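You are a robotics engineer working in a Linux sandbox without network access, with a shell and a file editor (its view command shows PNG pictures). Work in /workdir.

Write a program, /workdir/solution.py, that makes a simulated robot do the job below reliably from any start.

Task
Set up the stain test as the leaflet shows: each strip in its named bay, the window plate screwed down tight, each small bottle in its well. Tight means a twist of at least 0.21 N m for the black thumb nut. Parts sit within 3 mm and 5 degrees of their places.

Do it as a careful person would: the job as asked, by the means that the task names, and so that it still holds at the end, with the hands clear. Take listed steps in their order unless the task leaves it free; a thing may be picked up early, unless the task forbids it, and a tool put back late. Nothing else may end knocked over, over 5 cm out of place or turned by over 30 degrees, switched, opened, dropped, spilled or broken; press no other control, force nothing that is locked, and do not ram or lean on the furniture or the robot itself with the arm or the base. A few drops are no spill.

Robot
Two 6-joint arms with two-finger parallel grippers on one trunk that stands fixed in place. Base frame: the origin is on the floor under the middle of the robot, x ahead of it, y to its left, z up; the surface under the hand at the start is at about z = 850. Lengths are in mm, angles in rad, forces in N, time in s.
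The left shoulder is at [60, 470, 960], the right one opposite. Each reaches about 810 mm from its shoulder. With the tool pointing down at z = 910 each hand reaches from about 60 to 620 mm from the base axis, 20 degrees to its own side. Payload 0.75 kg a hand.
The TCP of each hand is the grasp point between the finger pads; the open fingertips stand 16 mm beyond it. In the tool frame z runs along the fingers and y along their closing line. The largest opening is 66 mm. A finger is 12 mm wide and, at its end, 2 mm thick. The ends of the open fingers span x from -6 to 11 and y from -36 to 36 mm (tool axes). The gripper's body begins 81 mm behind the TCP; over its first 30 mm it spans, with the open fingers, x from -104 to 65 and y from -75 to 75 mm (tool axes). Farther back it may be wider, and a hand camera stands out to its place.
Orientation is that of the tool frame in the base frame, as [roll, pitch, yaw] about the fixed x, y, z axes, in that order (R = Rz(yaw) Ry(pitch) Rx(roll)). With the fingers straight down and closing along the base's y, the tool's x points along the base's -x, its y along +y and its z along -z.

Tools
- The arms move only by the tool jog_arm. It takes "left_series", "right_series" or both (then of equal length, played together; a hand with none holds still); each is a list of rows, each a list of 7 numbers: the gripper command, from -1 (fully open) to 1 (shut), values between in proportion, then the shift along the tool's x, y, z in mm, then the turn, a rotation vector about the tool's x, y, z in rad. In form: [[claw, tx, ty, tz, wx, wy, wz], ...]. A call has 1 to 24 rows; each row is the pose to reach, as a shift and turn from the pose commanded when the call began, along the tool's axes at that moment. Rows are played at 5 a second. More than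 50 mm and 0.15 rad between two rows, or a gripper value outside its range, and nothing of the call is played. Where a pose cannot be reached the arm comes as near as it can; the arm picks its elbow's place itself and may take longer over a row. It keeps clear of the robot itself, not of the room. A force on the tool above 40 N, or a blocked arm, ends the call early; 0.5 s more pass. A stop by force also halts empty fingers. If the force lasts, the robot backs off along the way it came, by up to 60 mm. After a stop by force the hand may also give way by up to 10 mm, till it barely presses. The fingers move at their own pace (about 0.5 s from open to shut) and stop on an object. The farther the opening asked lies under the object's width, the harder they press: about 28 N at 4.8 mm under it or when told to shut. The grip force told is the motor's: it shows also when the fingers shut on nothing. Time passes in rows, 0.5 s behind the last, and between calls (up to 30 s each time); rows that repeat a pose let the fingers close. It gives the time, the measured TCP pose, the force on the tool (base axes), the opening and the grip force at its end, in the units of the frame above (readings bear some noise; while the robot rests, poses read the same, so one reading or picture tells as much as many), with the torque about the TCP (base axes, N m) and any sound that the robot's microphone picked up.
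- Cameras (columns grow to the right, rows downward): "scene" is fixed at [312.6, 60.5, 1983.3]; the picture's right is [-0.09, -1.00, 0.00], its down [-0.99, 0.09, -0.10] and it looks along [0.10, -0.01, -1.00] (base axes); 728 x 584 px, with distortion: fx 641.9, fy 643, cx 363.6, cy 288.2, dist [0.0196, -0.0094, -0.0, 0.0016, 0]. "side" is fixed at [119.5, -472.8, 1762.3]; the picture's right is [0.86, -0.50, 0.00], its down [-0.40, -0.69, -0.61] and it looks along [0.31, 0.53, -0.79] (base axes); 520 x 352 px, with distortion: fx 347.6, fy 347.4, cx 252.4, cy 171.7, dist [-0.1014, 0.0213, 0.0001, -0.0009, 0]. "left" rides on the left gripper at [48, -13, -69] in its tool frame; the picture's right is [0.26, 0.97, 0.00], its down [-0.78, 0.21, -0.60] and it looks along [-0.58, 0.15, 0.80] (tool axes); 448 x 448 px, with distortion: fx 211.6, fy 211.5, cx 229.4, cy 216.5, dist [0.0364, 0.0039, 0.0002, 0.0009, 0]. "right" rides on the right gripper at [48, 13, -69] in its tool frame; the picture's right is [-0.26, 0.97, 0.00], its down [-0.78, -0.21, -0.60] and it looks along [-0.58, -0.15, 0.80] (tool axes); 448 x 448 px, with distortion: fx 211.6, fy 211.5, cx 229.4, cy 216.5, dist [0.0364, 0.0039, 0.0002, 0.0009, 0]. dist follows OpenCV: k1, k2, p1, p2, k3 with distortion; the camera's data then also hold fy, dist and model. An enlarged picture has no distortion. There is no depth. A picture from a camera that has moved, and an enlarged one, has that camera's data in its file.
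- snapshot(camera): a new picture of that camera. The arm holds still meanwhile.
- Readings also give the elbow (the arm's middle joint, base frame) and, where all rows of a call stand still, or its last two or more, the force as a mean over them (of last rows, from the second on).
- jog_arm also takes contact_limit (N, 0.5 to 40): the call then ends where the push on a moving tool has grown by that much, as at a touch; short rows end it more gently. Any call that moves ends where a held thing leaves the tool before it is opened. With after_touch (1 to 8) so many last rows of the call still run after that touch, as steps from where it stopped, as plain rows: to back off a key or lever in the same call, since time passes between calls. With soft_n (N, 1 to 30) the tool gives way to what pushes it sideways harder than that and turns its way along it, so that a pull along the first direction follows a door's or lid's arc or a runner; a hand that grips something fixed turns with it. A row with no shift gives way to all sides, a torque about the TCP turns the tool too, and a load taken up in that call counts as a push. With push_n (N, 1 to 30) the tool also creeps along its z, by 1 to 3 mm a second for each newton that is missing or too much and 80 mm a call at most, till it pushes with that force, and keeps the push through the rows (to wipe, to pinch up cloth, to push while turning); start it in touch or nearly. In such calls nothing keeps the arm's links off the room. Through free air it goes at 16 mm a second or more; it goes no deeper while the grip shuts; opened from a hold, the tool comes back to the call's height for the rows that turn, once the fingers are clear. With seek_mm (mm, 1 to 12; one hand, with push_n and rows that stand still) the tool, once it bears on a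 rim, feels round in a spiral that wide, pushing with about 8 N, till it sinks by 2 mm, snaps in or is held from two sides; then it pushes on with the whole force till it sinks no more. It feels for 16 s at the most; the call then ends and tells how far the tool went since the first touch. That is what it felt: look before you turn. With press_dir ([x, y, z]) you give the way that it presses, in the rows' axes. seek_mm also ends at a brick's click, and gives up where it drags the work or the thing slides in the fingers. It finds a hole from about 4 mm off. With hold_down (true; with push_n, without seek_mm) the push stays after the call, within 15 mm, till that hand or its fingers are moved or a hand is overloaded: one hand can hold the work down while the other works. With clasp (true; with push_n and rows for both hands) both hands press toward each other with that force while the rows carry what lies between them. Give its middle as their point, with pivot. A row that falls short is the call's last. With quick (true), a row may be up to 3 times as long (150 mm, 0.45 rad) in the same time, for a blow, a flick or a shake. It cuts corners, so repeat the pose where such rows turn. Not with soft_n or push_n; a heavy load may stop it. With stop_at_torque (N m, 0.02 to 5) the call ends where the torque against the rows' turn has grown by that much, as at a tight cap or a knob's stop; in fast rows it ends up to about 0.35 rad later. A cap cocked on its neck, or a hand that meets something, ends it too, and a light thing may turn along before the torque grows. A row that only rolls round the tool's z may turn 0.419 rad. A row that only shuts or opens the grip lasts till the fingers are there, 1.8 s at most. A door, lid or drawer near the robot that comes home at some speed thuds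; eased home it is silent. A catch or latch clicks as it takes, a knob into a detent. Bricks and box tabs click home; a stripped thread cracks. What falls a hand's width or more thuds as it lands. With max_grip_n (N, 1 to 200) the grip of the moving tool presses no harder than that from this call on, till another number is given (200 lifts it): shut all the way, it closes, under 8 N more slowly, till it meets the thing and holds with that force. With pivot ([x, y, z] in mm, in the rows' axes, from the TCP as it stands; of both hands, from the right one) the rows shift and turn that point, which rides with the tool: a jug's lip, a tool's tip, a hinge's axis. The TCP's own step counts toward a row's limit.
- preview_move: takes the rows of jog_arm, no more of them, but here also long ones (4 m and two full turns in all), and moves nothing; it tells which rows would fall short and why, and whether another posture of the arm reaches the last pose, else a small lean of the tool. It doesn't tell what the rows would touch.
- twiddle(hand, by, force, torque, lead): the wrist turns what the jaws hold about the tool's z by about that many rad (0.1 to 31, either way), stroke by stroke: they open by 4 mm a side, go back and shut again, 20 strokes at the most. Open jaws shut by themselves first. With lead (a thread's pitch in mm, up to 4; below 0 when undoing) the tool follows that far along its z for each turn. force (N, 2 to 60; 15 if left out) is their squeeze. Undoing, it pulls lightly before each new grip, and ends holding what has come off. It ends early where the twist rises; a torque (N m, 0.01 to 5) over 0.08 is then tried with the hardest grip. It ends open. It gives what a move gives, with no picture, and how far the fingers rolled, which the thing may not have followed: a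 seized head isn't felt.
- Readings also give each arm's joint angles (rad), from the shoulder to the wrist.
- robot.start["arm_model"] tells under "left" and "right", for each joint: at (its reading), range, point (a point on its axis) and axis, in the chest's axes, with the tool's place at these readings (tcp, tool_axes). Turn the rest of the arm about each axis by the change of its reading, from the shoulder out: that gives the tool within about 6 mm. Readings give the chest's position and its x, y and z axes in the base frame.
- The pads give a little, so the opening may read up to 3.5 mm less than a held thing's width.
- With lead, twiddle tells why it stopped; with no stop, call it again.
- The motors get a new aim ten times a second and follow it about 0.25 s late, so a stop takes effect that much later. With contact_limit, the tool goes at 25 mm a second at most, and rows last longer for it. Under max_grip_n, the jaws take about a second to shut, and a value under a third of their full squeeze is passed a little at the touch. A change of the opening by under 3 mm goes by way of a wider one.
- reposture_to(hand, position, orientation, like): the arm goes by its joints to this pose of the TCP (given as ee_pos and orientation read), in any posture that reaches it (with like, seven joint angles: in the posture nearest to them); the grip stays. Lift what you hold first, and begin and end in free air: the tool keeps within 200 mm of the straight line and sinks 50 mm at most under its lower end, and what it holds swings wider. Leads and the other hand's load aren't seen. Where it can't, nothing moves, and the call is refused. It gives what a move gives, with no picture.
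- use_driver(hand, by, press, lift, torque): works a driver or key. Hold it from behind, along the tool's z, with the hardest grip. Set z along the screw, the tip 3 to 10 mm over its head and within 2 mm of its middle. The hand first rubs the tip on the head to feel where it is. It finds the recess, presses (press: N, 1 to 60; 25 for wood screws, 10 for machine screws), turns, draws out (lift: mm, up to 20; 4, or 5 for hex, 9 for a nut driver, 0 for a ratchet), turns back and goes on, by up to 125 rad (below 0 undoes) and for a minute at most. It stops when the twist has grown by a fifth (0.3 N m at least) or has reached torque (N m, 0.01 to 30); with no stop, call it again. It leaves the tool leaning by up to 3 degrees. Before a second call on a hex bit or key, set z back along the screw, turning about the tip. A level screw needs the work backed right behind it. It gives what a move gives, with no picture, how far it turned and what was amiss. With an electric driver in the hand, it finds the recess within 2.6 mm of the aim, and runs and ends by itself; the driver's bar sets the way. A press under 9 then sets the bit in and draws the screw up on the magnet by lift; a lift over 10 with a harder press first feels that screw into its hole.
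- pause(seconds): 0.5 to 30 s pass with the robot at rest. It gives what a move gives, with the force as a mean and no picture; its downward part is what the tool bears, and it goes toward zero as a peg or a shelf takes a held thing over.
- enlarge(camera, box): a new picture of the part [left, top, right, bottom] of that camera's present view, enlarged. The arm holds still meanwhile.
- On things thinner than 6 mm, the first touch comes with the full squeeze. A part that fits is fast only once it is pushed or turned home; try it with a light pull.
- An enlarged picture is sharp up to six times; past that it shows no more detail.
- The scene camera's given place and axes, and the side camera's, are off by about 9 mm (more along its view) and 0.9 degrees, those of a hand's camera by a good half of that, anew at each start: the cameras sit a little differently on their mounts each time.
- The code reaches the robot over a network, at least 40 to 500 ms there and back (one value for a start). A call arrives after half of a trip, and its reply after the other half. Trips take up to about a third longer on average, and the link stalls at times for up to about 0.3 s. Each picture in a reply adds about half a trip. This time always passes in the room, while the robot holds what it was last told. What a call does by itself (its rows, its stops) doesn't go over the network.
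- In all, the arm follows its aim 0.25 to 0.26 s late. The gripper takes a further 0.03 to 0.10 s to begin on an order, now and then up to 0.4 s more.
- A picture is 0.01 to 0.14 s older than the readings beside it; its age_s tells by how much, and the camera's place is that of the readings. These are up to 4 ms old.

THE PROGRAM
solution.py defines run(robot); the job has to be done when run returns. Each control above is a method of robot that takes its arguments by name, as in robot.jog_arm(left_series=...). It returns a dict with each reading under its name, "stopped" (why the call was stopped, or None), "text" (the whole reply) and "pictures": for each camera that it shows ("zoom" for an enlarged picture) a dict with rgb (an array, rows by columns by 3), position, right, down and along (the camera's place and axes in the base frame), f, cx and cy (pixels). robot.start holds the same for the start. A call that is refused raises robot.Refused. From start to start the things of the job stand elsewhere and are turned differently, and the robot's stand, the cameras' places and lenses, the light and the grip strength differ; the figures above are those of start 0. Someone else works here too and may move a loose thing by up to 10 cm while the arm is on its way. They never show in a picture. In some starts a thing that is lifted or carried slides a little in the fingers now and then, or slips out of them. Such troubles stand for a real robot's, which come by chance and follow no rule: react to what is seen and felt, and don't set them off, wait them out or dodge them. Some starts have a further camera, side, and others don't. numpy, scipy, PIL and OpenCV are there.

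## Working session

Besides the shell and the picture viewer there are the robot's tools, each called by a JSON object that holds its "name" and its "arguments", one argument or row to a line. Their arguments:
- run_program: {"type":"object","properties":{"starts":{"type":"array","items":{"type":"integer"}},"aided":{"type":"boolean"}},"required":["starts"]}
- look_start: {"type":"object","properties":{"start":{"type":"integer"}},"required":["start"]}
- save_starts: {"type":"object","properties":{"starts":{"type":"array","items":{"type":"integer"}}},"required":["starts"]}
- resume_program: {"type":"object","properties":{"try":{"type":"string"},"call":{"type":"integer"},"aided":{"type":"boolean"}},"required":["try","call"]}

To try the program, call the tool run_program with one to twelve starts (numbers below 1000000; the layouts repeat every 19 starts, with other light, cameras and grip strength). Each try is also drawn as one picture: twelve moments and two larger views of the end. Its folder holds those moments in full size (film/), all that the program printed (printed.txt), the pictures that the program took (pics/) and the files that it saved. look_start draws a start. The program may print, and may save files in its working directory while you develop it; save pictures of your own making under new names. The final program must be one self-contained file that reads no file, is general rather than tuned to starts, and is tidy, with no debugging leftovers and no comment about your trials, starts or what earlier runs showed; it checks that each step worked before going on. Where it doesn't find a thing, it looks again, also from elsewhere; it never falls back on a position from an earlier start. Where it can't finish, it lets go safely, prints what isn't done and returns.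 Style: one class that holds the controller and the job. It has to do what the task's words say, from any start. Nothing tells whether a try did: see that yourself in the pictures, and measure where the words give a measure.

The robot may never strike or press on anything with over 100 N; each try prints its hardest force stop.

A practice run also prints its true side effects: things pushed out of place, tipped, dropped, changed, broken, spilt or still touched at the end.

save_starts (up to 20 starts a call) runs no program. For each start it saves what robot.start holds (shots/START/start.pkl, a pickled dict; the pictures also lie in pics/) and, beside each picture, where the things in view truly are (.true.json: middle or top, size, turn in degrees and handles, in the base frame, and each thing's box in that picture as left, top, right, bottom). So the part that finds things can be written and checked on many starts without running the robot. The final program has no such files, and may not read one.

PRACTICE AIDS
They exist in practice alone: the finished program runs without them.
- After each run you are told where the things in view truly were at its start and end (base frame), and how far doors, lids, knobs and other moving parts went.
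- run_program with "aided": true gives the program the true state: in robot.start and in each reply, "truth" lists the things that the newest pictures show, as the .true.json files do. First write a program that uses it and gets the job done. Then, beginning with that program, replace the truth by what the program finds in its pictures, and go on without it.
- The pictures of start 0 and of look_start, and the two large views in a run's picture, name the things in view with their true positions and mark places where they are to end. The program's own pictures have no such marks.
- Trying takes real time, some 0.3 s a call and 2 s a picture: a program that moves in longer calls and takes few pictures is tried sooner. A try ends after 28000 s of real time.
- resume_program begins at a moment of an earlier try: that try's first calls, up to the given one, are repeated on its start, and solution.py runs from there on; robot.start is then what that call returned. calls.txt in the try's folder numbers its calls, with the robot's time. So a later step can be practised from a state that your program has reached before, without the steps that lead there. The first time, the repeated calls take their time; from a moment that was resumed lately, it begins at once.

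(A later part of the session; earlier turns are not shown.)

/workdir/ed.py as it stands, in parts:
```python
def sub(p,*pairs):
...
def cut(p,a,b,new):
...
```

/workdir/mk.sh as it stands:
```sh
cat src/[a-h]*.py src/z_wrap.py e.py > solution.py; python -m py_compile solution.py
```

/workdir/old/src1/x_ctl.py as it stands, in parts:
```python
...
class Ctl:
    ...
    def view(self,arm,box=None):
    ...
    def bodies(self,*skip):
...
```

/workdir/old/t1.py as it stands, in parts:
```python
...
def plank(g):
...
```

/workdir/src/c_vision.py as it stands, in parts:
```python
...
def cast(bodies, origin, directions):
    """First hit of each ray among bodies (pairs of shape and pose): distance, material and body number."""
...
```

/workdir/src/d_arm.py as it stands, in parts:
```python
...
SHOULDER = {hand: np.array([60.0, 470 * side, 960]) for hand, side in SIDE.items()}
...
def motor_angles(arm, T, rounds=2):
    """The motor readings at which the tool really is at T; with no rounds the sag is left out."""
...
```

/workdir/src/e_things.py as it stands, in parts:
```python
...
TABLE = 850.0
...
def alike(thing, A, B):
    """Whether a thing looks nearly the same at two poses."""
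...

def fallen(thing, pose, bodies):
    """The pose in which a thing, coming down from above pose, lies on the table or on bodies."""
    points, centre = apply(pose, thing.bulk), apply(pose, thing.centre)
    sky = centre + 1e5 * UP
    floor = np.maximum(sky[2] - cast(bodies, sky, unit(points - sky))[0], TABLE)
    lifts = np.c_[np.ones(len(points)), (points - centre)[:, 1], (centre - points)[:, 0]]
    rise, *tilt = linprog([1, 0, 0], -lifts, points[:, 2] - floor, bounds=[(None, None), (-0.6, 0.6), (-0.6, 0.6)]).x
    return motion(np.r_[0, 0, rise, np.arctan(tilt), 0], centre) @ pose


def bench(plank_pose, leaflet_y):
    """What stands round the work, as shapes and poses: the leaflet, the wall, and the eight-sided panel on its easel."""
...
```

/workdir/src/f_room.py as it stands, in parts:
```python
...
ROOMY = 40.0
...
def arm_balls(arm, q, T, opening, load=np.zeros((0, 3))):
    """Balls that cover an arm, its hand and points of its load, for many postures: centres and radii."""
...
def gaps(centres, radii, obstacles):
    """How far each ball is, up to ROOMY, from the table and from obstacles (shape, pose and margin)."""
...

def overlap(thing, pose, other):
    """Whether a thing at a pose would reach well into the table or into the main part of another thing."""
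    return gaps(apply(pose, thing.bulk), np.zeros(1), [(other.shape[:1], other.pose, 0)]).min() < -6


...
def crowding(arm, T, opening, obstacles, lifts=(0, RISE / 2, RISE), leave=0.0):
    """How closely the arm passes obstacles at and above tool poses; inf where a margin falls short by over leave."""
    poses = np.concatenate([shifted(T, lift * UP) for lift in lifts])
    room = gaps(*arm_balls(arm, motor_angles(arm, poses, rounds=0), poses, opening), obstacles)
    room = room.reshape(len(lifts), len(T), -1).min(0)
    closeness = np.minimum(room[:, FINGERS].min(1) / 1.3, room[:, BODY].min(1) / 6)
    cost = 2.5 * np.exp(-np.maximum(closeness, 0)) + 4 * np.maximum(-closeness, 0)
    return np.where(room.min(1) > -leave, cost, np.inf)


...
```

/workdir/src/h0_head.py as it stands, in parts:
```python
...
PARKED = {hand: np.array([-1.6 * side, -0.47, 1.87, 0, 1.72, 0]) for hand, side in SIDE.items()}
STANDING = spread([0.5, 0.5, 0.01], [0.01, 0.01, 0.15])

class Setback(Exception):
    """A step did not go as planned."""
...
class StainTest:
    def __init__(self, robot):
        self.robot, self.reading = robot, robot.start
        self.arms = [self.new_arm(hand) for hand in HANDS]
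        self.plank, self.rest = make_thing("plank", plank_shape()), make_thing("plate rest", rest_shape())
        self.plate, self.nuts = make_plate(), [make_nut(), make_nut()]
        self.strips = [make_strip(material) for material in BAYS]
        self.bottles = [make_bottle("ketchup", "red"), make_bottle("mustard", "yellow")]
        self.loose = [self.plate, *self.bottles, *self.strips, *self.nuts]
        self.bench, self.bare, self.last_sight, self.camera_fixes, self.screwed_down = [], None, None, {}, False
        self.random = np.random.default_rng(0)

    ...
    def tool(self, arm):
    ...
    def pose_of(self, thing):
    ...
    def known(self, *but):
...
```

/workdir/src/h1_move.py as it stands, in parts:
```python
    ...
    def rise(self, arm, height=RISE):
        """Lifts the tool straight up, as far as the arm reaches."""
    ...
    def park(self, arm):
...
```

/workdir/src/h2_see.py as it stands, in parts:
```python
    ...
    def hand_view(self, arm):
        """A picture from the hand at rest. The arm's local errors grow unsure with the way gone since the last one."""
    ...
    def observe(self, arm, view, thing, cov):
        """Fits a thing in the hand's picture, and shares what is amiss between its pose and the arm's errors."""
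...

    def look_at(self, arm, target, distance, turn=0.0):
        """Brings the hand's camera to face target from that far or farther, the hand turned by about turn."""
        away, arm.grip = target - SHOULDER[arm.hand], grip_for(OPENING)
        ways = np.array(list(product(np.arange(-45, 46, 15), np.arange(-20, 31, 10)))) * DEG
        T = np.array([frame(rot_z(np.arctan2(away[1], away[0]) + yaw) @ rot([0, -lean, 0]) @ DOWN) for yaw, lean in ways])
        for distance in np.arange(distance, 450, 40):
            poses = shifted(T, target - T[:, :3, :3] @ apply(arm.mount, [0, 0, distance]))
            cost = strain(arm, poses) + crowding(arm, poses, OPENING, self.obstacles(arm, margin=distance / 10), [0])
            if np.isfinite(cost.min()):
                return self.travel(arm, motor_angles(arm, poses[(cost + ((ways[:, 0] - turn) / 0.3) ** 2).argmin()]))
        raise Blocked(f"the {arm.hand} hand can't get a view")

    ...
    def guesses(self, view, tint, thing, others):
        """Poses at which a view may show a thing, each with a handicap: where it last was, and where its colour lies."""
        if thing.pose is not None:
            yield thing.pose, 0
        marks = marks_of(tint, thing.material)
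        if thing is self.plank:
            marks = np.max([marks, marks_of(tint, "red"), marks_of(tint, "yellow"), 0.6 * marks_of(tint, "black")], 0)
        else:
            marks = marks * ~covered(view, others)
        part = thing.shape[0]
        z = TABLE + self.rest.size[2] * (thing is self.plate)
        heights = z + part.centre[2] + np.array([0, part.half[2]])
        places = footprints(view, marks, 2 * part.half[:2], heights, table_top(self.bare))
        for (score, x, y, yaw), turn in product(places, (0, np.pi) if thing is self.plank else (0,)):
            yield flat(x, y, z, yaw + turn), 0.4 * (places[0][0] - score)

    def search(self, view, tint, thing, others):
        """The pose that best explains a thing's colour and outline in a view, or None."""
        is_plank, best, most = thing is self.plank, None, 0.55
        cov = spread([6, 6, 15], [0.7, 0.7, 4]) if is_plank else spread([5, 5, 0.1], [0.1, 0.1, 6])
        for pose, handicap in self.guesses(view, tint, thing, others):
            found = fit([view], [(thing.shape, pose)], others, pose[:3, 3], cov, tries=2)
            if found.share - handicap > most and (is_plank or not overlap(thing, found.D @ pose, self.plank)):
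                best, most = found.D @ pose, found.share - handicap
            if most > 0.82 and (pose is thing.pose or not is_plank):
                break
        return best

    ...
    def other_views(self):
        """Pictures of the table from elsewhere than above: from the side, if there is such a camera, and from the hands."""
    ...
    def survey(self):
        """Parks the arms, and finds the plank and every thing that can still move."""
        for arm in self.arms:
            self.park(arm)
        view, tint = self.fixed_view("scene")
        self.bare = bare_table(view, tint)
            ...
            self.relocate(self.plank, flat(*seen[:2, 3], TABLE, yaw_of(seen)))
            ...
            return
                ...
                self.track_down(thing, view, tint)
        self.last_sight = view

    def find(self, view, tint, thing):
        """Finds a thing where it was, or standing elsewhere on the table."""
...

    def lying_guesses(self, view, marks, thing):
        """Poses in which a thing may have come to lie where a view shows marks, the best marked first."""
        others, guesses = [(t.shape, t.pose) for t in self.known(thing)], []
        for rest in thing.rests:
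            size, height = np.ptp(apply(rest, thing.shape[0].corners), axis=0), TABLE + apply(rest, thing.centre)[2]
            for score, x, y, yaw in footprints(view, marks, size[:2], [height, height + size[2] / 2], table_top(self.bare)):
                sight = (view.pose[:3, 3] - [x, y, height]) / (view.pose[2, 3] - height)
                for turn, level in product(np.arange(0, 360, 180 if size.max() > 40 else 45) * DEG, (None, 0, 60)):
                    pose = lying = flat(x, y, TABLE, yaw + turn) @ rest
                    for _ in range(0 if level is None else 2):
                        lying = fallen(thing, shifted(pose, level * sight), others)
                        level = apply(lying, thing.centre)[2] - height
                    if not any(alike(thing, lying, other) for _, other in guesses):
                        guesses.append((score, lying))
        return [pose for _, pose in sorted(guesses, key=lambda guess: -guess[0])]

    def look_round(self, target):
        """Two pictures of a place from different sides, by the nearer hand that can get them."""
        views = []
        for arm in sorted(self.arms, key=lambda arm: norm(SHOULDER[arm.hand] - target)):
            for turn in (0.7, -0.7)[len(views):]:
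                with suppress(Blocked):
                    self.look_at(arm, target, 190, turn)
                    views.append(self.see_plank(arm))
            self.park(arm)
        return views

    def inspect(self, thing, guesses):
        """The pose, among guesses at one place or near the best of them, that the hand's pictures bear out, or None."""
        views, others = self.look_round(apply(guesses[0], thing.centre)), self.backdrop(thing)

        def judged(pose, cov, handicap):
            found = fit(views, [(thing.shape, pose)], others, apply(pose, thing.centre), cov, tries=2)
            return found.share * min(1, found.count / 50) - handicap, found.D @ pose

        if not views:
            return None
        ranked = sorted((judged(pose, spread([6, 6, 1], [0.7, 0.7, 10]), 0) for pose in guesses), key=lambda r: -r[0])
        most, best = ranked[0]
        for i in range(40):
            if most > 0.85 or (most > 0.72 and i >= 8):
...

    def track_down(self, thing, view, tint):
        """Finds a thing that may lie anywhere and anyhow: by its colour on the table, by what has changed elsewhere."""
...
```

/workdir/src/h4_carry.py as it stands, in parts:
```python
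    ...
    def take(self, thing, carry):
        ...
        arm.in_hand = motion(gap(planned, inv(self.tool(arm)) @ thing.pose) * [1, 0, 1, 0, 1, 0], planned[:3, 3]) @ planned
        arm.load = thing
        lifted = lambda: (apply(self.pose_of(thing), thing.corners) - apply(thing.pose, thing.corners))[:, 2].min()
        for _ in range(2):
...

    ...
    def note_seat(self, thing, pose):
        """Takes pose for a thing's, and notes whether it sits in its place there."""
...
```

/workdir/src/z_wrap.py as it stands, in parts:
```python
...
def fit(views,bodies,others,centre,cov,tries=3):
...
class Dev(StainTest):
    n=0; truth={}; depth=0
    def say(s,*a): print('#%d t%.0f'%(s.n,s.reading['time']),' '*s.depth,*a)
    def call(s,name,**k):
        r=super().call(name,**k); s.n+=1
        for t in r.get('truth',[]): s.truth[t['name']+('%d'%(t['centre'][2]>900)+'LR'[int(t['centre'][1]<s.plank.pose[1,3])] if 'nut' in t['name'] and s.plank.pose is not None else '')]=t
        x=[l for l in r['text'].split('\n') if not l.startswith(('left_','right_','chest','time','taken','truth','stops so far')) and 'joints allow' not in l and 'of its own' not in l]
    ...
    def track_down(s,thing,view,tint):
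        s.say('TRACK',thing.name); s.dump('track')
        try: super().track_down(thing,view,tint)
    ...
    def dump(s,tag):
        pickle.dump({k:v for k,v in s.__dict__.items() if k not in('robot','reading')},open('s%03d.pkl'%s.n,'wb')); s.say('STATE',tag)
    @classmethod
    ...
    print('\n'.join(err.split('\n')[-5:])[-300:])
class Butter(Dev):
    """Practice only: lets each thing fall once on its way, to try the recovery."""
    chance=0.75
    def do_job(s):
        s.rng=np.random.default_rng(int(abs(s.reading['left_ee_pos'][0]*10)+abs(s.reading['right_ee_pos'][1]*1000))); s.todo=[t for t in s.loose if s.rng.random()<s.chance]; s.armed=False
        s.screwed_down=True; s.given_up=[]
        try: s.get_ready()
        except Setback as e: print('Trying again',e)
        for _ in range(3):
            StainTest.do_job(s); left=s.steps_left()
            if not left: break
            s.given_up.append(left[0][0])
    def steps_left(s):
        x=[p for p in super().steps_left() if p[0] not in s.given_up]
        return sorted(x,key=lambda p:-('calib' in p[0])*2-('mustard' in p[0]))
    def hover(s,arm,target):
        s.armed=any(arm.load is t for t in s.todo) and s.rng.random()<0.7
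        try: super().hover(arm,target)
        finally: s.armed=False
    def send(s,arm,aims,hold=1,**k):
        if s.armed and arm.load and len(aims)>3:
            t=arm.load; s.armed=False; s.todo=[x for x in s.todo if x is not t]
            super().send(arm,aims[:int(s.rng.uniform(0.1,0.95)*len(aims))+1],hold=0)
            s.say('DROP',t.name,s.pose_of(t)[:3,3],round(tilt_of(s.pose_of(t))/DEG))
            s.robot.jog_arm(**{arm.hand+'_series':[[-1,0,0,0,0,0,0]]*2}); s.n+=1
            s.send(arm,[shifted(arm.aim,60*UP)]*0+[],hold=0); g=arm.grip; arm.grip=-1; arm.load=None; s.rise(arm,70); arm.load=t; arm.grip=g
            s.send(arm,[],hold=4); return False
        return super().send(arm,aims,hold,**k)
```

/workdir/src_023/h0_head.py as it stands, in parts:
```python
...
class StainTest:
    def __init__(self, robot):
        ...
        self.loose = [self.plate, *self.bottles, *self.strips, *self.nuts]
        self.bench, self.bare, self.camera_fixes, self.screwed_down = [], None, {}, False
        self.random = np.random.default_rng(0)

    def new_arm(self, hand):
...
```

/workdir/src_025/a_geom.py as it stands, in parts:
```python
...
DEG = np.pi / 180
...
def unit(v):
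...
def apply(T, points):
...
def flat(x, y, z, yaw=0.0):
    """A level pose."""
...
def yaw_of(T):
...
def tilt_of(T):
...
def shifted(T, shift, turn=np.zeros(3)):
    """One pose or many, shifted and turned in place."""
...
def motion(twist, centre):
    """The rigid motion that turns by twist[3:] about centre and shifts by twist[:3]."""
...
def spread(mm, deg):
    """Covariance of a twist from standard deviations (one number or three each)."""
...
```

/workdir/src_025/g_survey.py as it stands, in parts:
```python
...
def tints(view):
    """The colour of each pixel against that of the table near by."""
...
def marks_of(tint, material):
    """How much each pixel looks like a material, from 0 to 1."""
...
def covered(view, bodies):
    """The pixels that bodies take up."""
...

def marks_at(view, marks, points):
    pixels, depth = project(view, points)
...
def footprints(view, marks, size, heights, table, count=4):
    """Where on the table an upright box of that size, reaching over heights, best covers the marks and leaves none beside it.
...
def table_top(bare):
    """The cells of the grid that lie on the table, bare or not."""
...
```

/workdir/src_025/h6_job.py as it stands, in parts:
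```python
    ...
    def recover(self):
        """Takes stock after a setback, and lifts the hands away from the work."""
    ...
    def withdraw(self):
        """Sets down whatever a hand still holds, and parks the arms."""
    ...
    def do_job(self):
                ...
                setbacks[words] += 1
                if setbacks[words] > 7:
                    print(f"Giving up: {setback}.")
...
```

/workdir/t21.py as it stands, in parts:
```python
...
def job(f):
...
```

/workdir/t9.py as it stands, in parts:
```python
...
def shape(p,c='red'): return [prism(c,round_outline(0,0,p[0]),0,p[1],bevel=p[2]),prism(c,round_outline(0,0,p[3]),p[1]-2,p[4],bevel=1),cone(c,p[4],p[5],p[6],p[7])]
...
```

View /workdir/v/a.png

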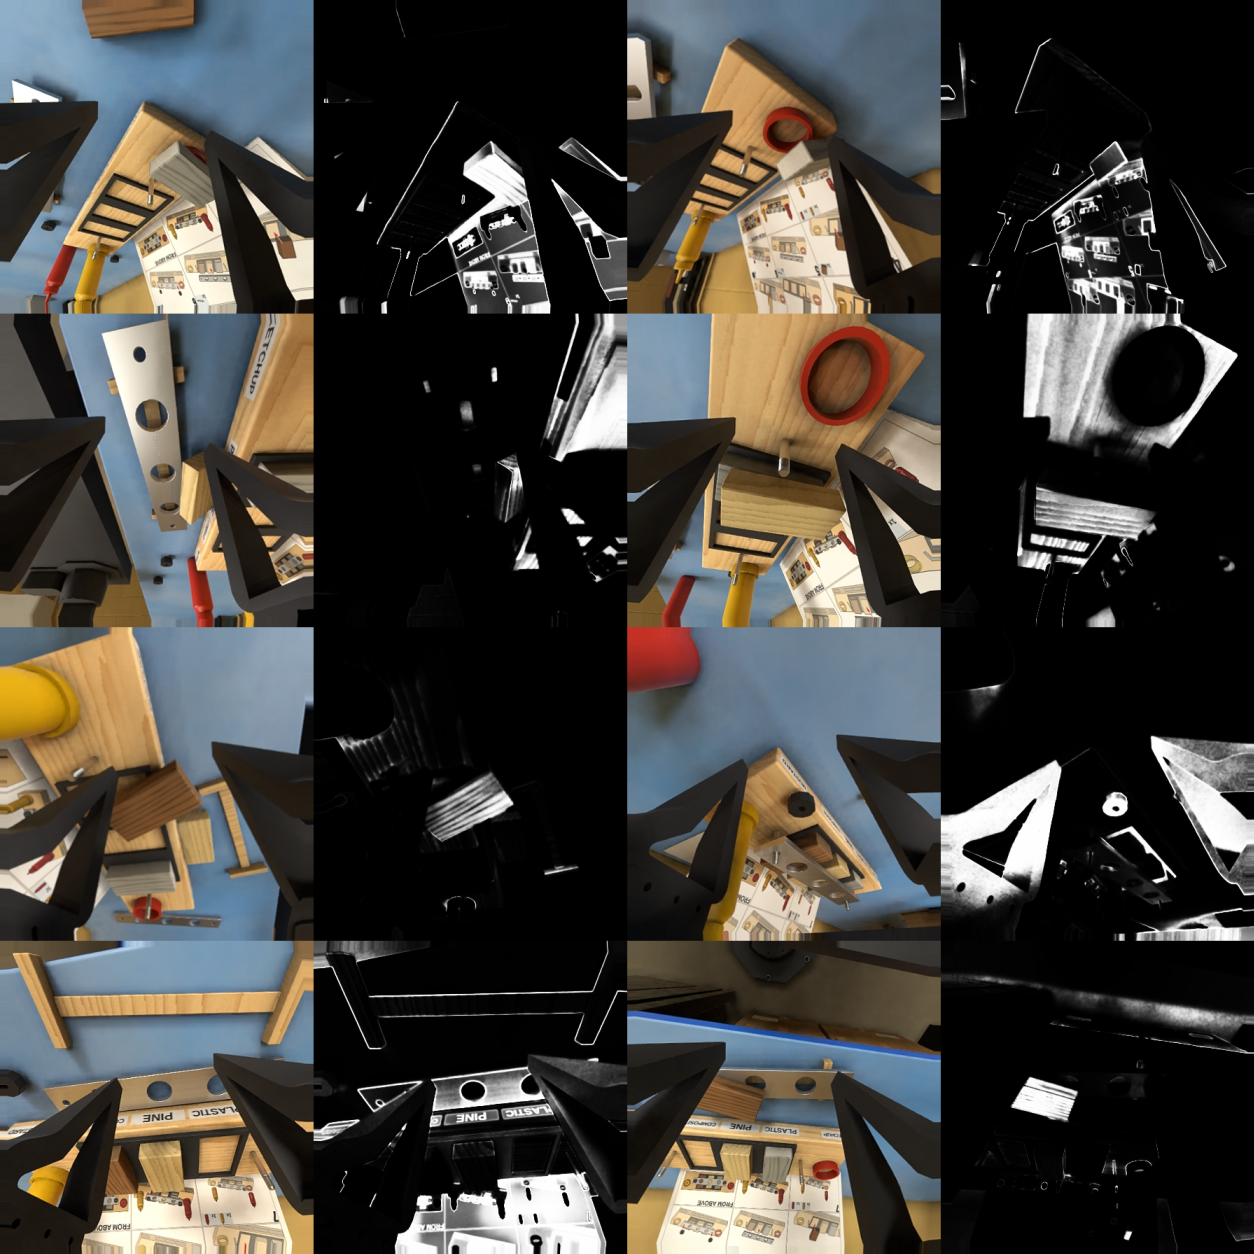

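```bash
cd /workdir; . ./env.sh; python - <<'E'
from ed import *
sub('f_room.py','''def overlap(thing, pose, other):
    """Whether a thing at a pose would reach well into the table or into the main part of another thing."""
    return gaps(apply(pose, thing.bulk), np.zeros(1), [(other.shape[:1], other.pose, 0)]).min() < -6
''','''def depth_in(thing, pose, others):
    """How deep a thing at a pose would reach into the table or into the main parts of other things."""
    return -gaps(apply(pose, thing.bulk), np.zeros(1), [(other.shape[:1], other.pose, 0) for other in others]).min()
''','''    room = gaps(*arm_balls(arm, motor_angles(arm, poses, rounds=0), poses, opening), obstacles)
    room = room.reshape(len(lifts), len(T), -1).min(0)
''','''    centres, radii = arm_balls(arm, motor_angles(arm, poses, rounds=0), poses, opening)
    room = np.where(centres[..., 2] > TABLE + 1.5, gaps(centres, radii, obstacles), -ROOMY)
    room = room.reshape(len(lifts), len(T), -1).min(0)
''')
sub('h2_see.py','not overlap(thing, found.D @ pose, self.plank)','depth_in(thing, found.D @ pose, [self.plank]) < 6',
'yield flat(x, y, z, yaw + turn), 0.4 * (places[0][0] - score)','yield flat(x, y, z, yaw + turn), 0.4 * (places[0][0] - score) + 0.15 * (thing.pose is not None)',
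'''    def look_at(self, arm, target, distance, turn=0.0):
        """Brings the hand's camera to face target from that far or farther, the hand turned by about turn."""''',
'''    def look_at(self, arm, target, distance, turn=0.0, sight=(0, 0, 1)):
        """Brings target into the hand camera's line of sight, that far off or farther, the hand turned by about turn."""''',
'np.arange(-20, 31, 10)','np.arange(-20, 41, 10)','apply(arm.mount, [0, 0, distance])','apply(arm.mount, distance * unit(sight))',
'''        self.last_sight = view

''','''        self.last_sight = view

''')
cut('h2_see.py','    def lying_guesses',None,'''    def lying_guesses(self, view, marks, thing):
        """Poses in which a thing may have come to lie where a view shows marks, the best marked first."""
        others, guesses = self.known(thing), []
        for rest in thing.rests:
            size, height = np.ptp(apply(rest, thing.shape[0].corners), axis=0), TABLE + apply(rest, thing.centre)[2]
            for _, x, y, yaw in footprints(view, marks, size[:2], [height, height + size[2] / 2], table_top(self.bare)):
                sight = (view.pose[:3, 3] - [x, y, height]) / (view.pose[2, 3] - height)
                for turn, level in product(np.arange(0, 360, 180 if size.max() > 40 else 45) * DEG, (None, 0, 60)):
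                    pose = lying = flat(x, y, TABLE, yaw + turn) @ rest
                    for _ in range(0 if level is None else 2):
                        lying = fallen(thing, shifted(pose, level * sight), others)
                        level = apply(lying, thing.centre)[2] - height
                    if depth_in(thing, lying, others) < 6 and not any(alike(thing, lying, other) for other in guesses):
                        guesses.append(lying)
        return sorted(guesses, key=lambda pose: -coverage(view, marks, thing, pose))

    def look_round(self, target):
        """Two pictures of a place from different sides, clear of the fingers, by the nearer hand that can get them."""
        views = []
        for arm in sorted(self.arms, key=lambda arm: norm(SHOULDER[arm.hand] - target)):
            for turn in (0.7, -0.7)[len(views):]:
                with suppress(Blocked):
                    self.look_at(arm, target, 200, turn, sight=(0, -0.45, 1))
                    views.append(self.hand_view(arm))
                    self.observe(arm, views[-1], self.plank, 4 * STANDING)
            self.park(arm)
        return views

    def best_pose(self, thing, guesses, views, view, marks):
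        """The pose, among guesses or near the best of them, that close views and the marks in another view bear out."""
        others, backdrop = self.known(thing), self.backdrop(thing)

        def judged(pose, cov):
            found = fit(views + [view], [(thing.shape, pose)], backdrop, apply(pose, thing.centre), cov, tries=2)
            pose, edges = found.D @ pose, found.count / (found.count / max(found.share, 0.01) + 40)
            return edges + coverage(view, marks, thing, pose) / 2 - max(abs(depth_in(thing, pose, others)) - 3, 0) / 30, pose

        ranked = [judged(pose, spread([6, 6, 1], [0.7, 0.7, 10])) for pose in guesses]
        for i in range(60):
            ranked.sort(key=lambda result: -result[0])
            if ranked[0][0] > 1.25 - i / 300:
                break
            pose = ranked[min(i % 3 * i % 5, len(ranked) - 1)][1]
            pose = motion(self.random.normal(size=6) * [5, 5, 5, 0.25, 0.25, 0.1], apply(pose, thing.centre)) @ pose
            ranked.append(judged(fallen(thing, pose, others) if i % 2 else pose, spread(7, 10)))
        most, best = max(ranked, key=lambda result: result[0])
        return best if most > 0.8 else None

    def track_down(self, thing, view, tint):
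        """Finds a thing that may lie anywhere and anyhow: by its colour on the table, by what has changed elsewhere."""
        last, thing.pose, thing.mounted, thing.doubtful = thing.pose, None, False, True
        changes = np.abs(view.smooth - (self.sight_at_grip or view).smooth).max(-1)
        changes, elsewhere = np.clip(changes / 16 - 0.5, 0, 1).astype(np.float32), self.other_views()
        if last is not None:
            changes = np.maximum(changes, covered(view, [(thing.shape, last)]) * marks_of(tint, thing.material))
        while view:
            marks = np.where(covered(view, self.backdrop()), changes, marks_of(tint, thing.material))
            guesses = self.lying_guesses(view, marks, thing) + [last] * (last is not None)
            for _ in range(3):
                if guesses and coverage(view, marks, thing, guesses[0]) > 0.3:
                    place = apply(guesses[0], thing.centre)
                    near = np.array([norm(apply(pose, thing.centre) - place) < 60 for pose in guesses])
                    thing.pose = self.best_pose(thing, list(compress(guesses, near)), self.look_round(place), view, marks)
                    guesses = list(compress(guesses, ~near))
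                if thing.pose is not None:
                    thing.doubtful = False
                    return self.note_seat(thing, thing.pose)
            (view, tint), changes, last = next(elsewhere, (None, None)), np.float32(0), None
        raise Setback(f"the {thing.name} is not to be seen")
''')
sub('e_things.py','''def fallen(thing, pose, bodies):
    """The pose in which a thing, coming down from above pose, lies on the table or on bodies."""''','''def fallen(thing, pose, others):
    """The pose in which a thing, coming down from above pose, lies on the table or on other things."""''',
'cast(bodies, sky,','cast([(other.shape, other.pose) for other in others], sky,')
sub('g_survey.py','def marks_at(','''def coverage(view, marks, thing, pose):
    """How well a thing at a pose covers the marks in a view and leaves none beside it, up to 1."""
    inside = covered(view, [(thing.shape, pose)])
    beside = (cv2.dilate(inside.astype(np.uint8), np.ones((11, 11))) > 0) & ~inside
    return marks[inside].mean() - marks[beside].mean() / 2 if inside.any() else 0.0


def marks_at(''')
sub('h0_head.py','''        self.bench, self.bare, self.last_sight, self.camera_fixes, self.screwed_down = [], None, None, {}, False
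''','''        self.bench, self.bare, self.camera_fixes, self.screwed_down = [], None, {}, False
        self.last_sight = self.sight_at_grip = None
''')
sub('h4_carry.py','        arm.load = thing\n','        arm.load, self.sight_at_grip = thing, self.last_sight\n')
sub('h6_job.py','if setbacks[words] > 7:','if setbacks[words] > 7 or self.reading["time"] > PATIENCE:')
sub('h0_head.py','STANDING = ','PATIENCE = 4500.0\nSTANDING = ')
s=open('src/z_wrap.py').read()
a=s.index('    def inspect('); b=s.index('    def track_down(')
s=s[:a]+'''    def best_pose(s,thing,guesses,views,view,marks):
        t0=time.process_time(); p=super().best_pose(thing,guesses,views,view,marks)
        s.say('INSPECT',thing.name,len(guesses),len(views),'at',guesses[0][:3,3],'->',None if p is None else (apply(p,thing.centre)-np.r_[s.plank.pose[:2,3],850],round(yaw_of(p)/DEG),round(tilt_of(p)/DEG)),'%.1fs'%(time.process_time()-t0))
        slim=lambda v: v and Record(**{**vars(v),'smooth':None})
        pickle.dump(dict(poses=[t.pose for t in s.loose],mounted=[t.mounted for t in s.loose],plank=s.plank.pose,rest=s.rest.pose,bench=s.bench[0][1],bare=s.bare.astype(np.float16),before=slim(s.sight_at_grip),scene=slim(view),views=[slim(v) for v in views],marks=marks.astype(np.float16),idx=[t is thing for t in s.loose].index(True),truth=s.alltruth,at=apply(guesses[0],thing.centre),result=p,last=s.lastpose,fell=getattr(s,'fell',None)),open('case%04d.pkl'%s.n,'wb'))
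        return p
'''+s[b:]
s=s.replace("s.say('TRACK',thing.name); s.dump('track')","s.say('TRACK',thing.name); s.dump('track'); s.lastpose=thing.pose")
s=s.replace("        r=super().call(name,**k); s.n+=1\n","""        s.n+=1; held=[(a,a.load) for a in s.arms if a.load]
        if s.n>s.cap: raise SystemError('call cap')
        try: r=super().call(name,**k)
        except Setback:
            for a,t in held:
                if not a.load: s.fell=s.tool(a)@a.in_hand; s.say('FELL',t.name,s.fell[:3,3]-np.r_[s.plank.pose[:2,3],850])
            raise
        if name=='snapshot' and k['camera']=='scene': s.alltruth=r.get('truth',[])
""").replace("n=0; truth={}; depth=0","n=0; truth={}; depth=0; cap=3000; alltruth=[]")
s=s.replace("if k not in('robot','reading')}","if k not in('robot','reading','last_sight','sight_at_grip')}")
a=s.index('class Butter')
s=s[:a]+'''class Butter(Dev):
    """Practice only: lets each thing fall once on its way, to try the recovery."""
    cap=900
    def do_job(s):
        s.rng=np.random.default_rng(int(abs(s.reading['left_ee_pos'][0]*10)+abs(s.reading['right_ee_pos'][1]*1000))); s.todo=list(s.loose); s.armed=False
        s.screwed_down=True; s.given_up=[]; n=Counter()
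        while steps:=[p for p in s.steps_left() if n[p[0]]<5]:
            try: steps[0][1]()
            except Setback as e:
                print('Trying again:',e); n[steps[0][0]]+=1
                if n[steps[0][0]]==5: print('Giving up:',steps[0][0])
                with suppress(Setback): s.recover()
        s.withdraw(); print('LEFT',[w for w,_ in s.steps_left()])
    def hover(s,arm,target):
        s.armed=any(arm.load is t for t in s.todo) and s.rng.random()<0.8
        try: super().hover(arm,target)
        finally: s.armed=False
    def send(s,arm,aims,hold=1,**k):
        if s.armed and arm.load and len(aims)>3:
            t=arm.load; s.armed=False; s.todo=[x for x in s.todo if x is not t]
            super().send(arm,aims[:int(s.rng.uniform(0.15,0.98)*len(aims))+1],hold=0)
            s.fell=s.pose_of(t); s.say('DROP',t.name,s.fell[:3,3]-np.r_[s.plank.pose[:2,3],850],round(tilt_of(s.pose_of(t))/DEG)); fell=s.fell
            s.robot.jog_arm(**{arm.hand+'_series':[[-1,0,0,0,0,0,0]]*2}); s.n+=1
            g=arm.grip; arm.grip=-1; arm.load=None; s.rise(arm,70); arm.load=t; arm.grip=g
            try: s.send(arm,[],hold=4)
            finally: s.fell=fell
            return False
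        return super().send(arm,aims,hold,**k)
'''
open('src/z_wrap.py','w').write(s)
E
python lint.py | tail -3 | cut -c1-200
cat > t23.py <<'E'
# old cases with two views: new best_pose
from t21 import *
def load(f):
    d=pickle.load(open(f,'rb')); j=job(None); j.plank.pose=d['plank']; j.rest.pose=d['rest']; j.bench=bench(d['plank'],(inv(d['plank'])@d['bench'])[1,3]); j.bare=d['bare'].astype(float); j.random=np.random.default_rng(0)
    for t,p,m in zip(j.loose,d['poses'],d['mounted']): t.pose,t.mounted=p,m
    for v in (d['views'] or [])+[d['scene'],d['before']]:
        if v is not None: v.smooth=cv2.GaussianBlur(v.rgb.astype(np.float32),(0,0),.8)
    j.sight_at_grip=d['before']; return d,j,j.loose[d['idx']]
if __name__=='__main__':
  for f in sys.argv[1:]:
    d,j,t=load(f)
    if not d['views']: continue
    j.look_round=lambda p: d['views'] if norm(p[:2]-d['true'][0][:2])<90 else []; j.other_views=lambda: iter([]); t0=time.time()
    try: j.track_down(t,d['scene'],tints(d['scene'])); print(f[6:-4],t.name,len(d['views']),apply(t.pose,t.centre)-d['true'][0],'tilt',round(tilt_of(t.pose)/DEG),d['true'][2],'%.1fs'%(time.time()-t0))
    except Setback as e: print(f,e)
E
python t23.py cases/*.pkl
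```

```text
unused globals []
undefined attrs set() unused set()
1908 lines; long: [(197, 130), (294, 123), (349, 121), (363, 123), (582, 121), (619, 123), (642, 121), (676, 125), (702, 121), (709, 121), (712, 124), (835, 122), (885, 126), (1116, 126), (1125, 122),
026_start19_160 plastic strip 2 [ 40.32 201.04 -53.52] tilt 5 0 3.3s
026_start19_292 composite strip 1 [-21.53  36.97   2.97] tilt 1 0 8.1s
026_start19_347 composite strip 1 [ 6.47 -3.2   9.2 ] tilt 12 0 8.3s
026_start19_444 window plate 1 [-25.39  15.1    0.51] tilt 6 0 5.3s
cases/026_start19_519.pkl the thumb nut is not to be seen
026_start20_091 plastic strip 2 [  4.78 152.44 -43.36] tilt 1 36 3.7s
026_start20_254 plastic strip 2 [-0.57  0.34 -0.49] tilt 37 36 7.7s
026_start20_533 window plate 2 [-46.89  16.14  17.07] tilt 1 0 11.6s
026_start20_841 ketchup bottle 1 [  94.22 -509.52   30.28] tilt 1 90 2.9s
cases/026_start23_091.pkl the plastic strip is not to be seen
026_start23_186 pine strip 2 [-54.14  40.04   8.8 ] tilt 4 36 10.8s
026_start23_230 window plate 1 [-2.72 -3.17  0.5 ] tilt 1 0 3.2s
026_start23_323 composite strip 1 [ 15.56 -64.94  13.  ] tilt 14 0 5.5s
026_start23_384 composite strip 1 [-126.71  -39.93  -42.7 ] tilt 5 0 3.7s
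026_start26_061 mustard bottle 2 [  29.59 -109.8    26.42] tilt 2 90 2.8s
cases/026_start26_069.pkl the thumb nut is not to be seen
026_start26_266 pine strip 2 [-3.46 -1.23 -0.05] tilt 1 180 7.9s
026_start26_342 composite strip 1 [283.88 351.65 -16.94] tilt 3 0 3.5s
026_start26_481 ketchup bottle 1 [131.42  31.14  27.66] tilt 1 90 3.5s
cases/026_start30_057.pkl the mustard bottle is not to be seen
026_start30_150 pine strip 2 [-1.81  0.4  -1.07] tilt 1 0 8.2s
026_start30_184 pine strip 1 [-51.69 449.27 -49.01] tilt 0 180 3.8s
026_start32_094 plastic strip 2 [19.51 20.19 -0.98] tilt 1 0 8.6s
026_start32_118 plastic strip 2 [-82.15  41.17  38.03] tilt 64 0 6.8s
026_start32_186 pine strip 2 [-130.38  302.99  -65.82] tilt 4 0 3.6s
```

```bash
cd /workdir; rm -rf cases mkcases.py; cat > e.py <<'E'
def experiment(robot):
    Butter(robot).do_job()
E
sh mk.sh
```

```text
(no output)
```

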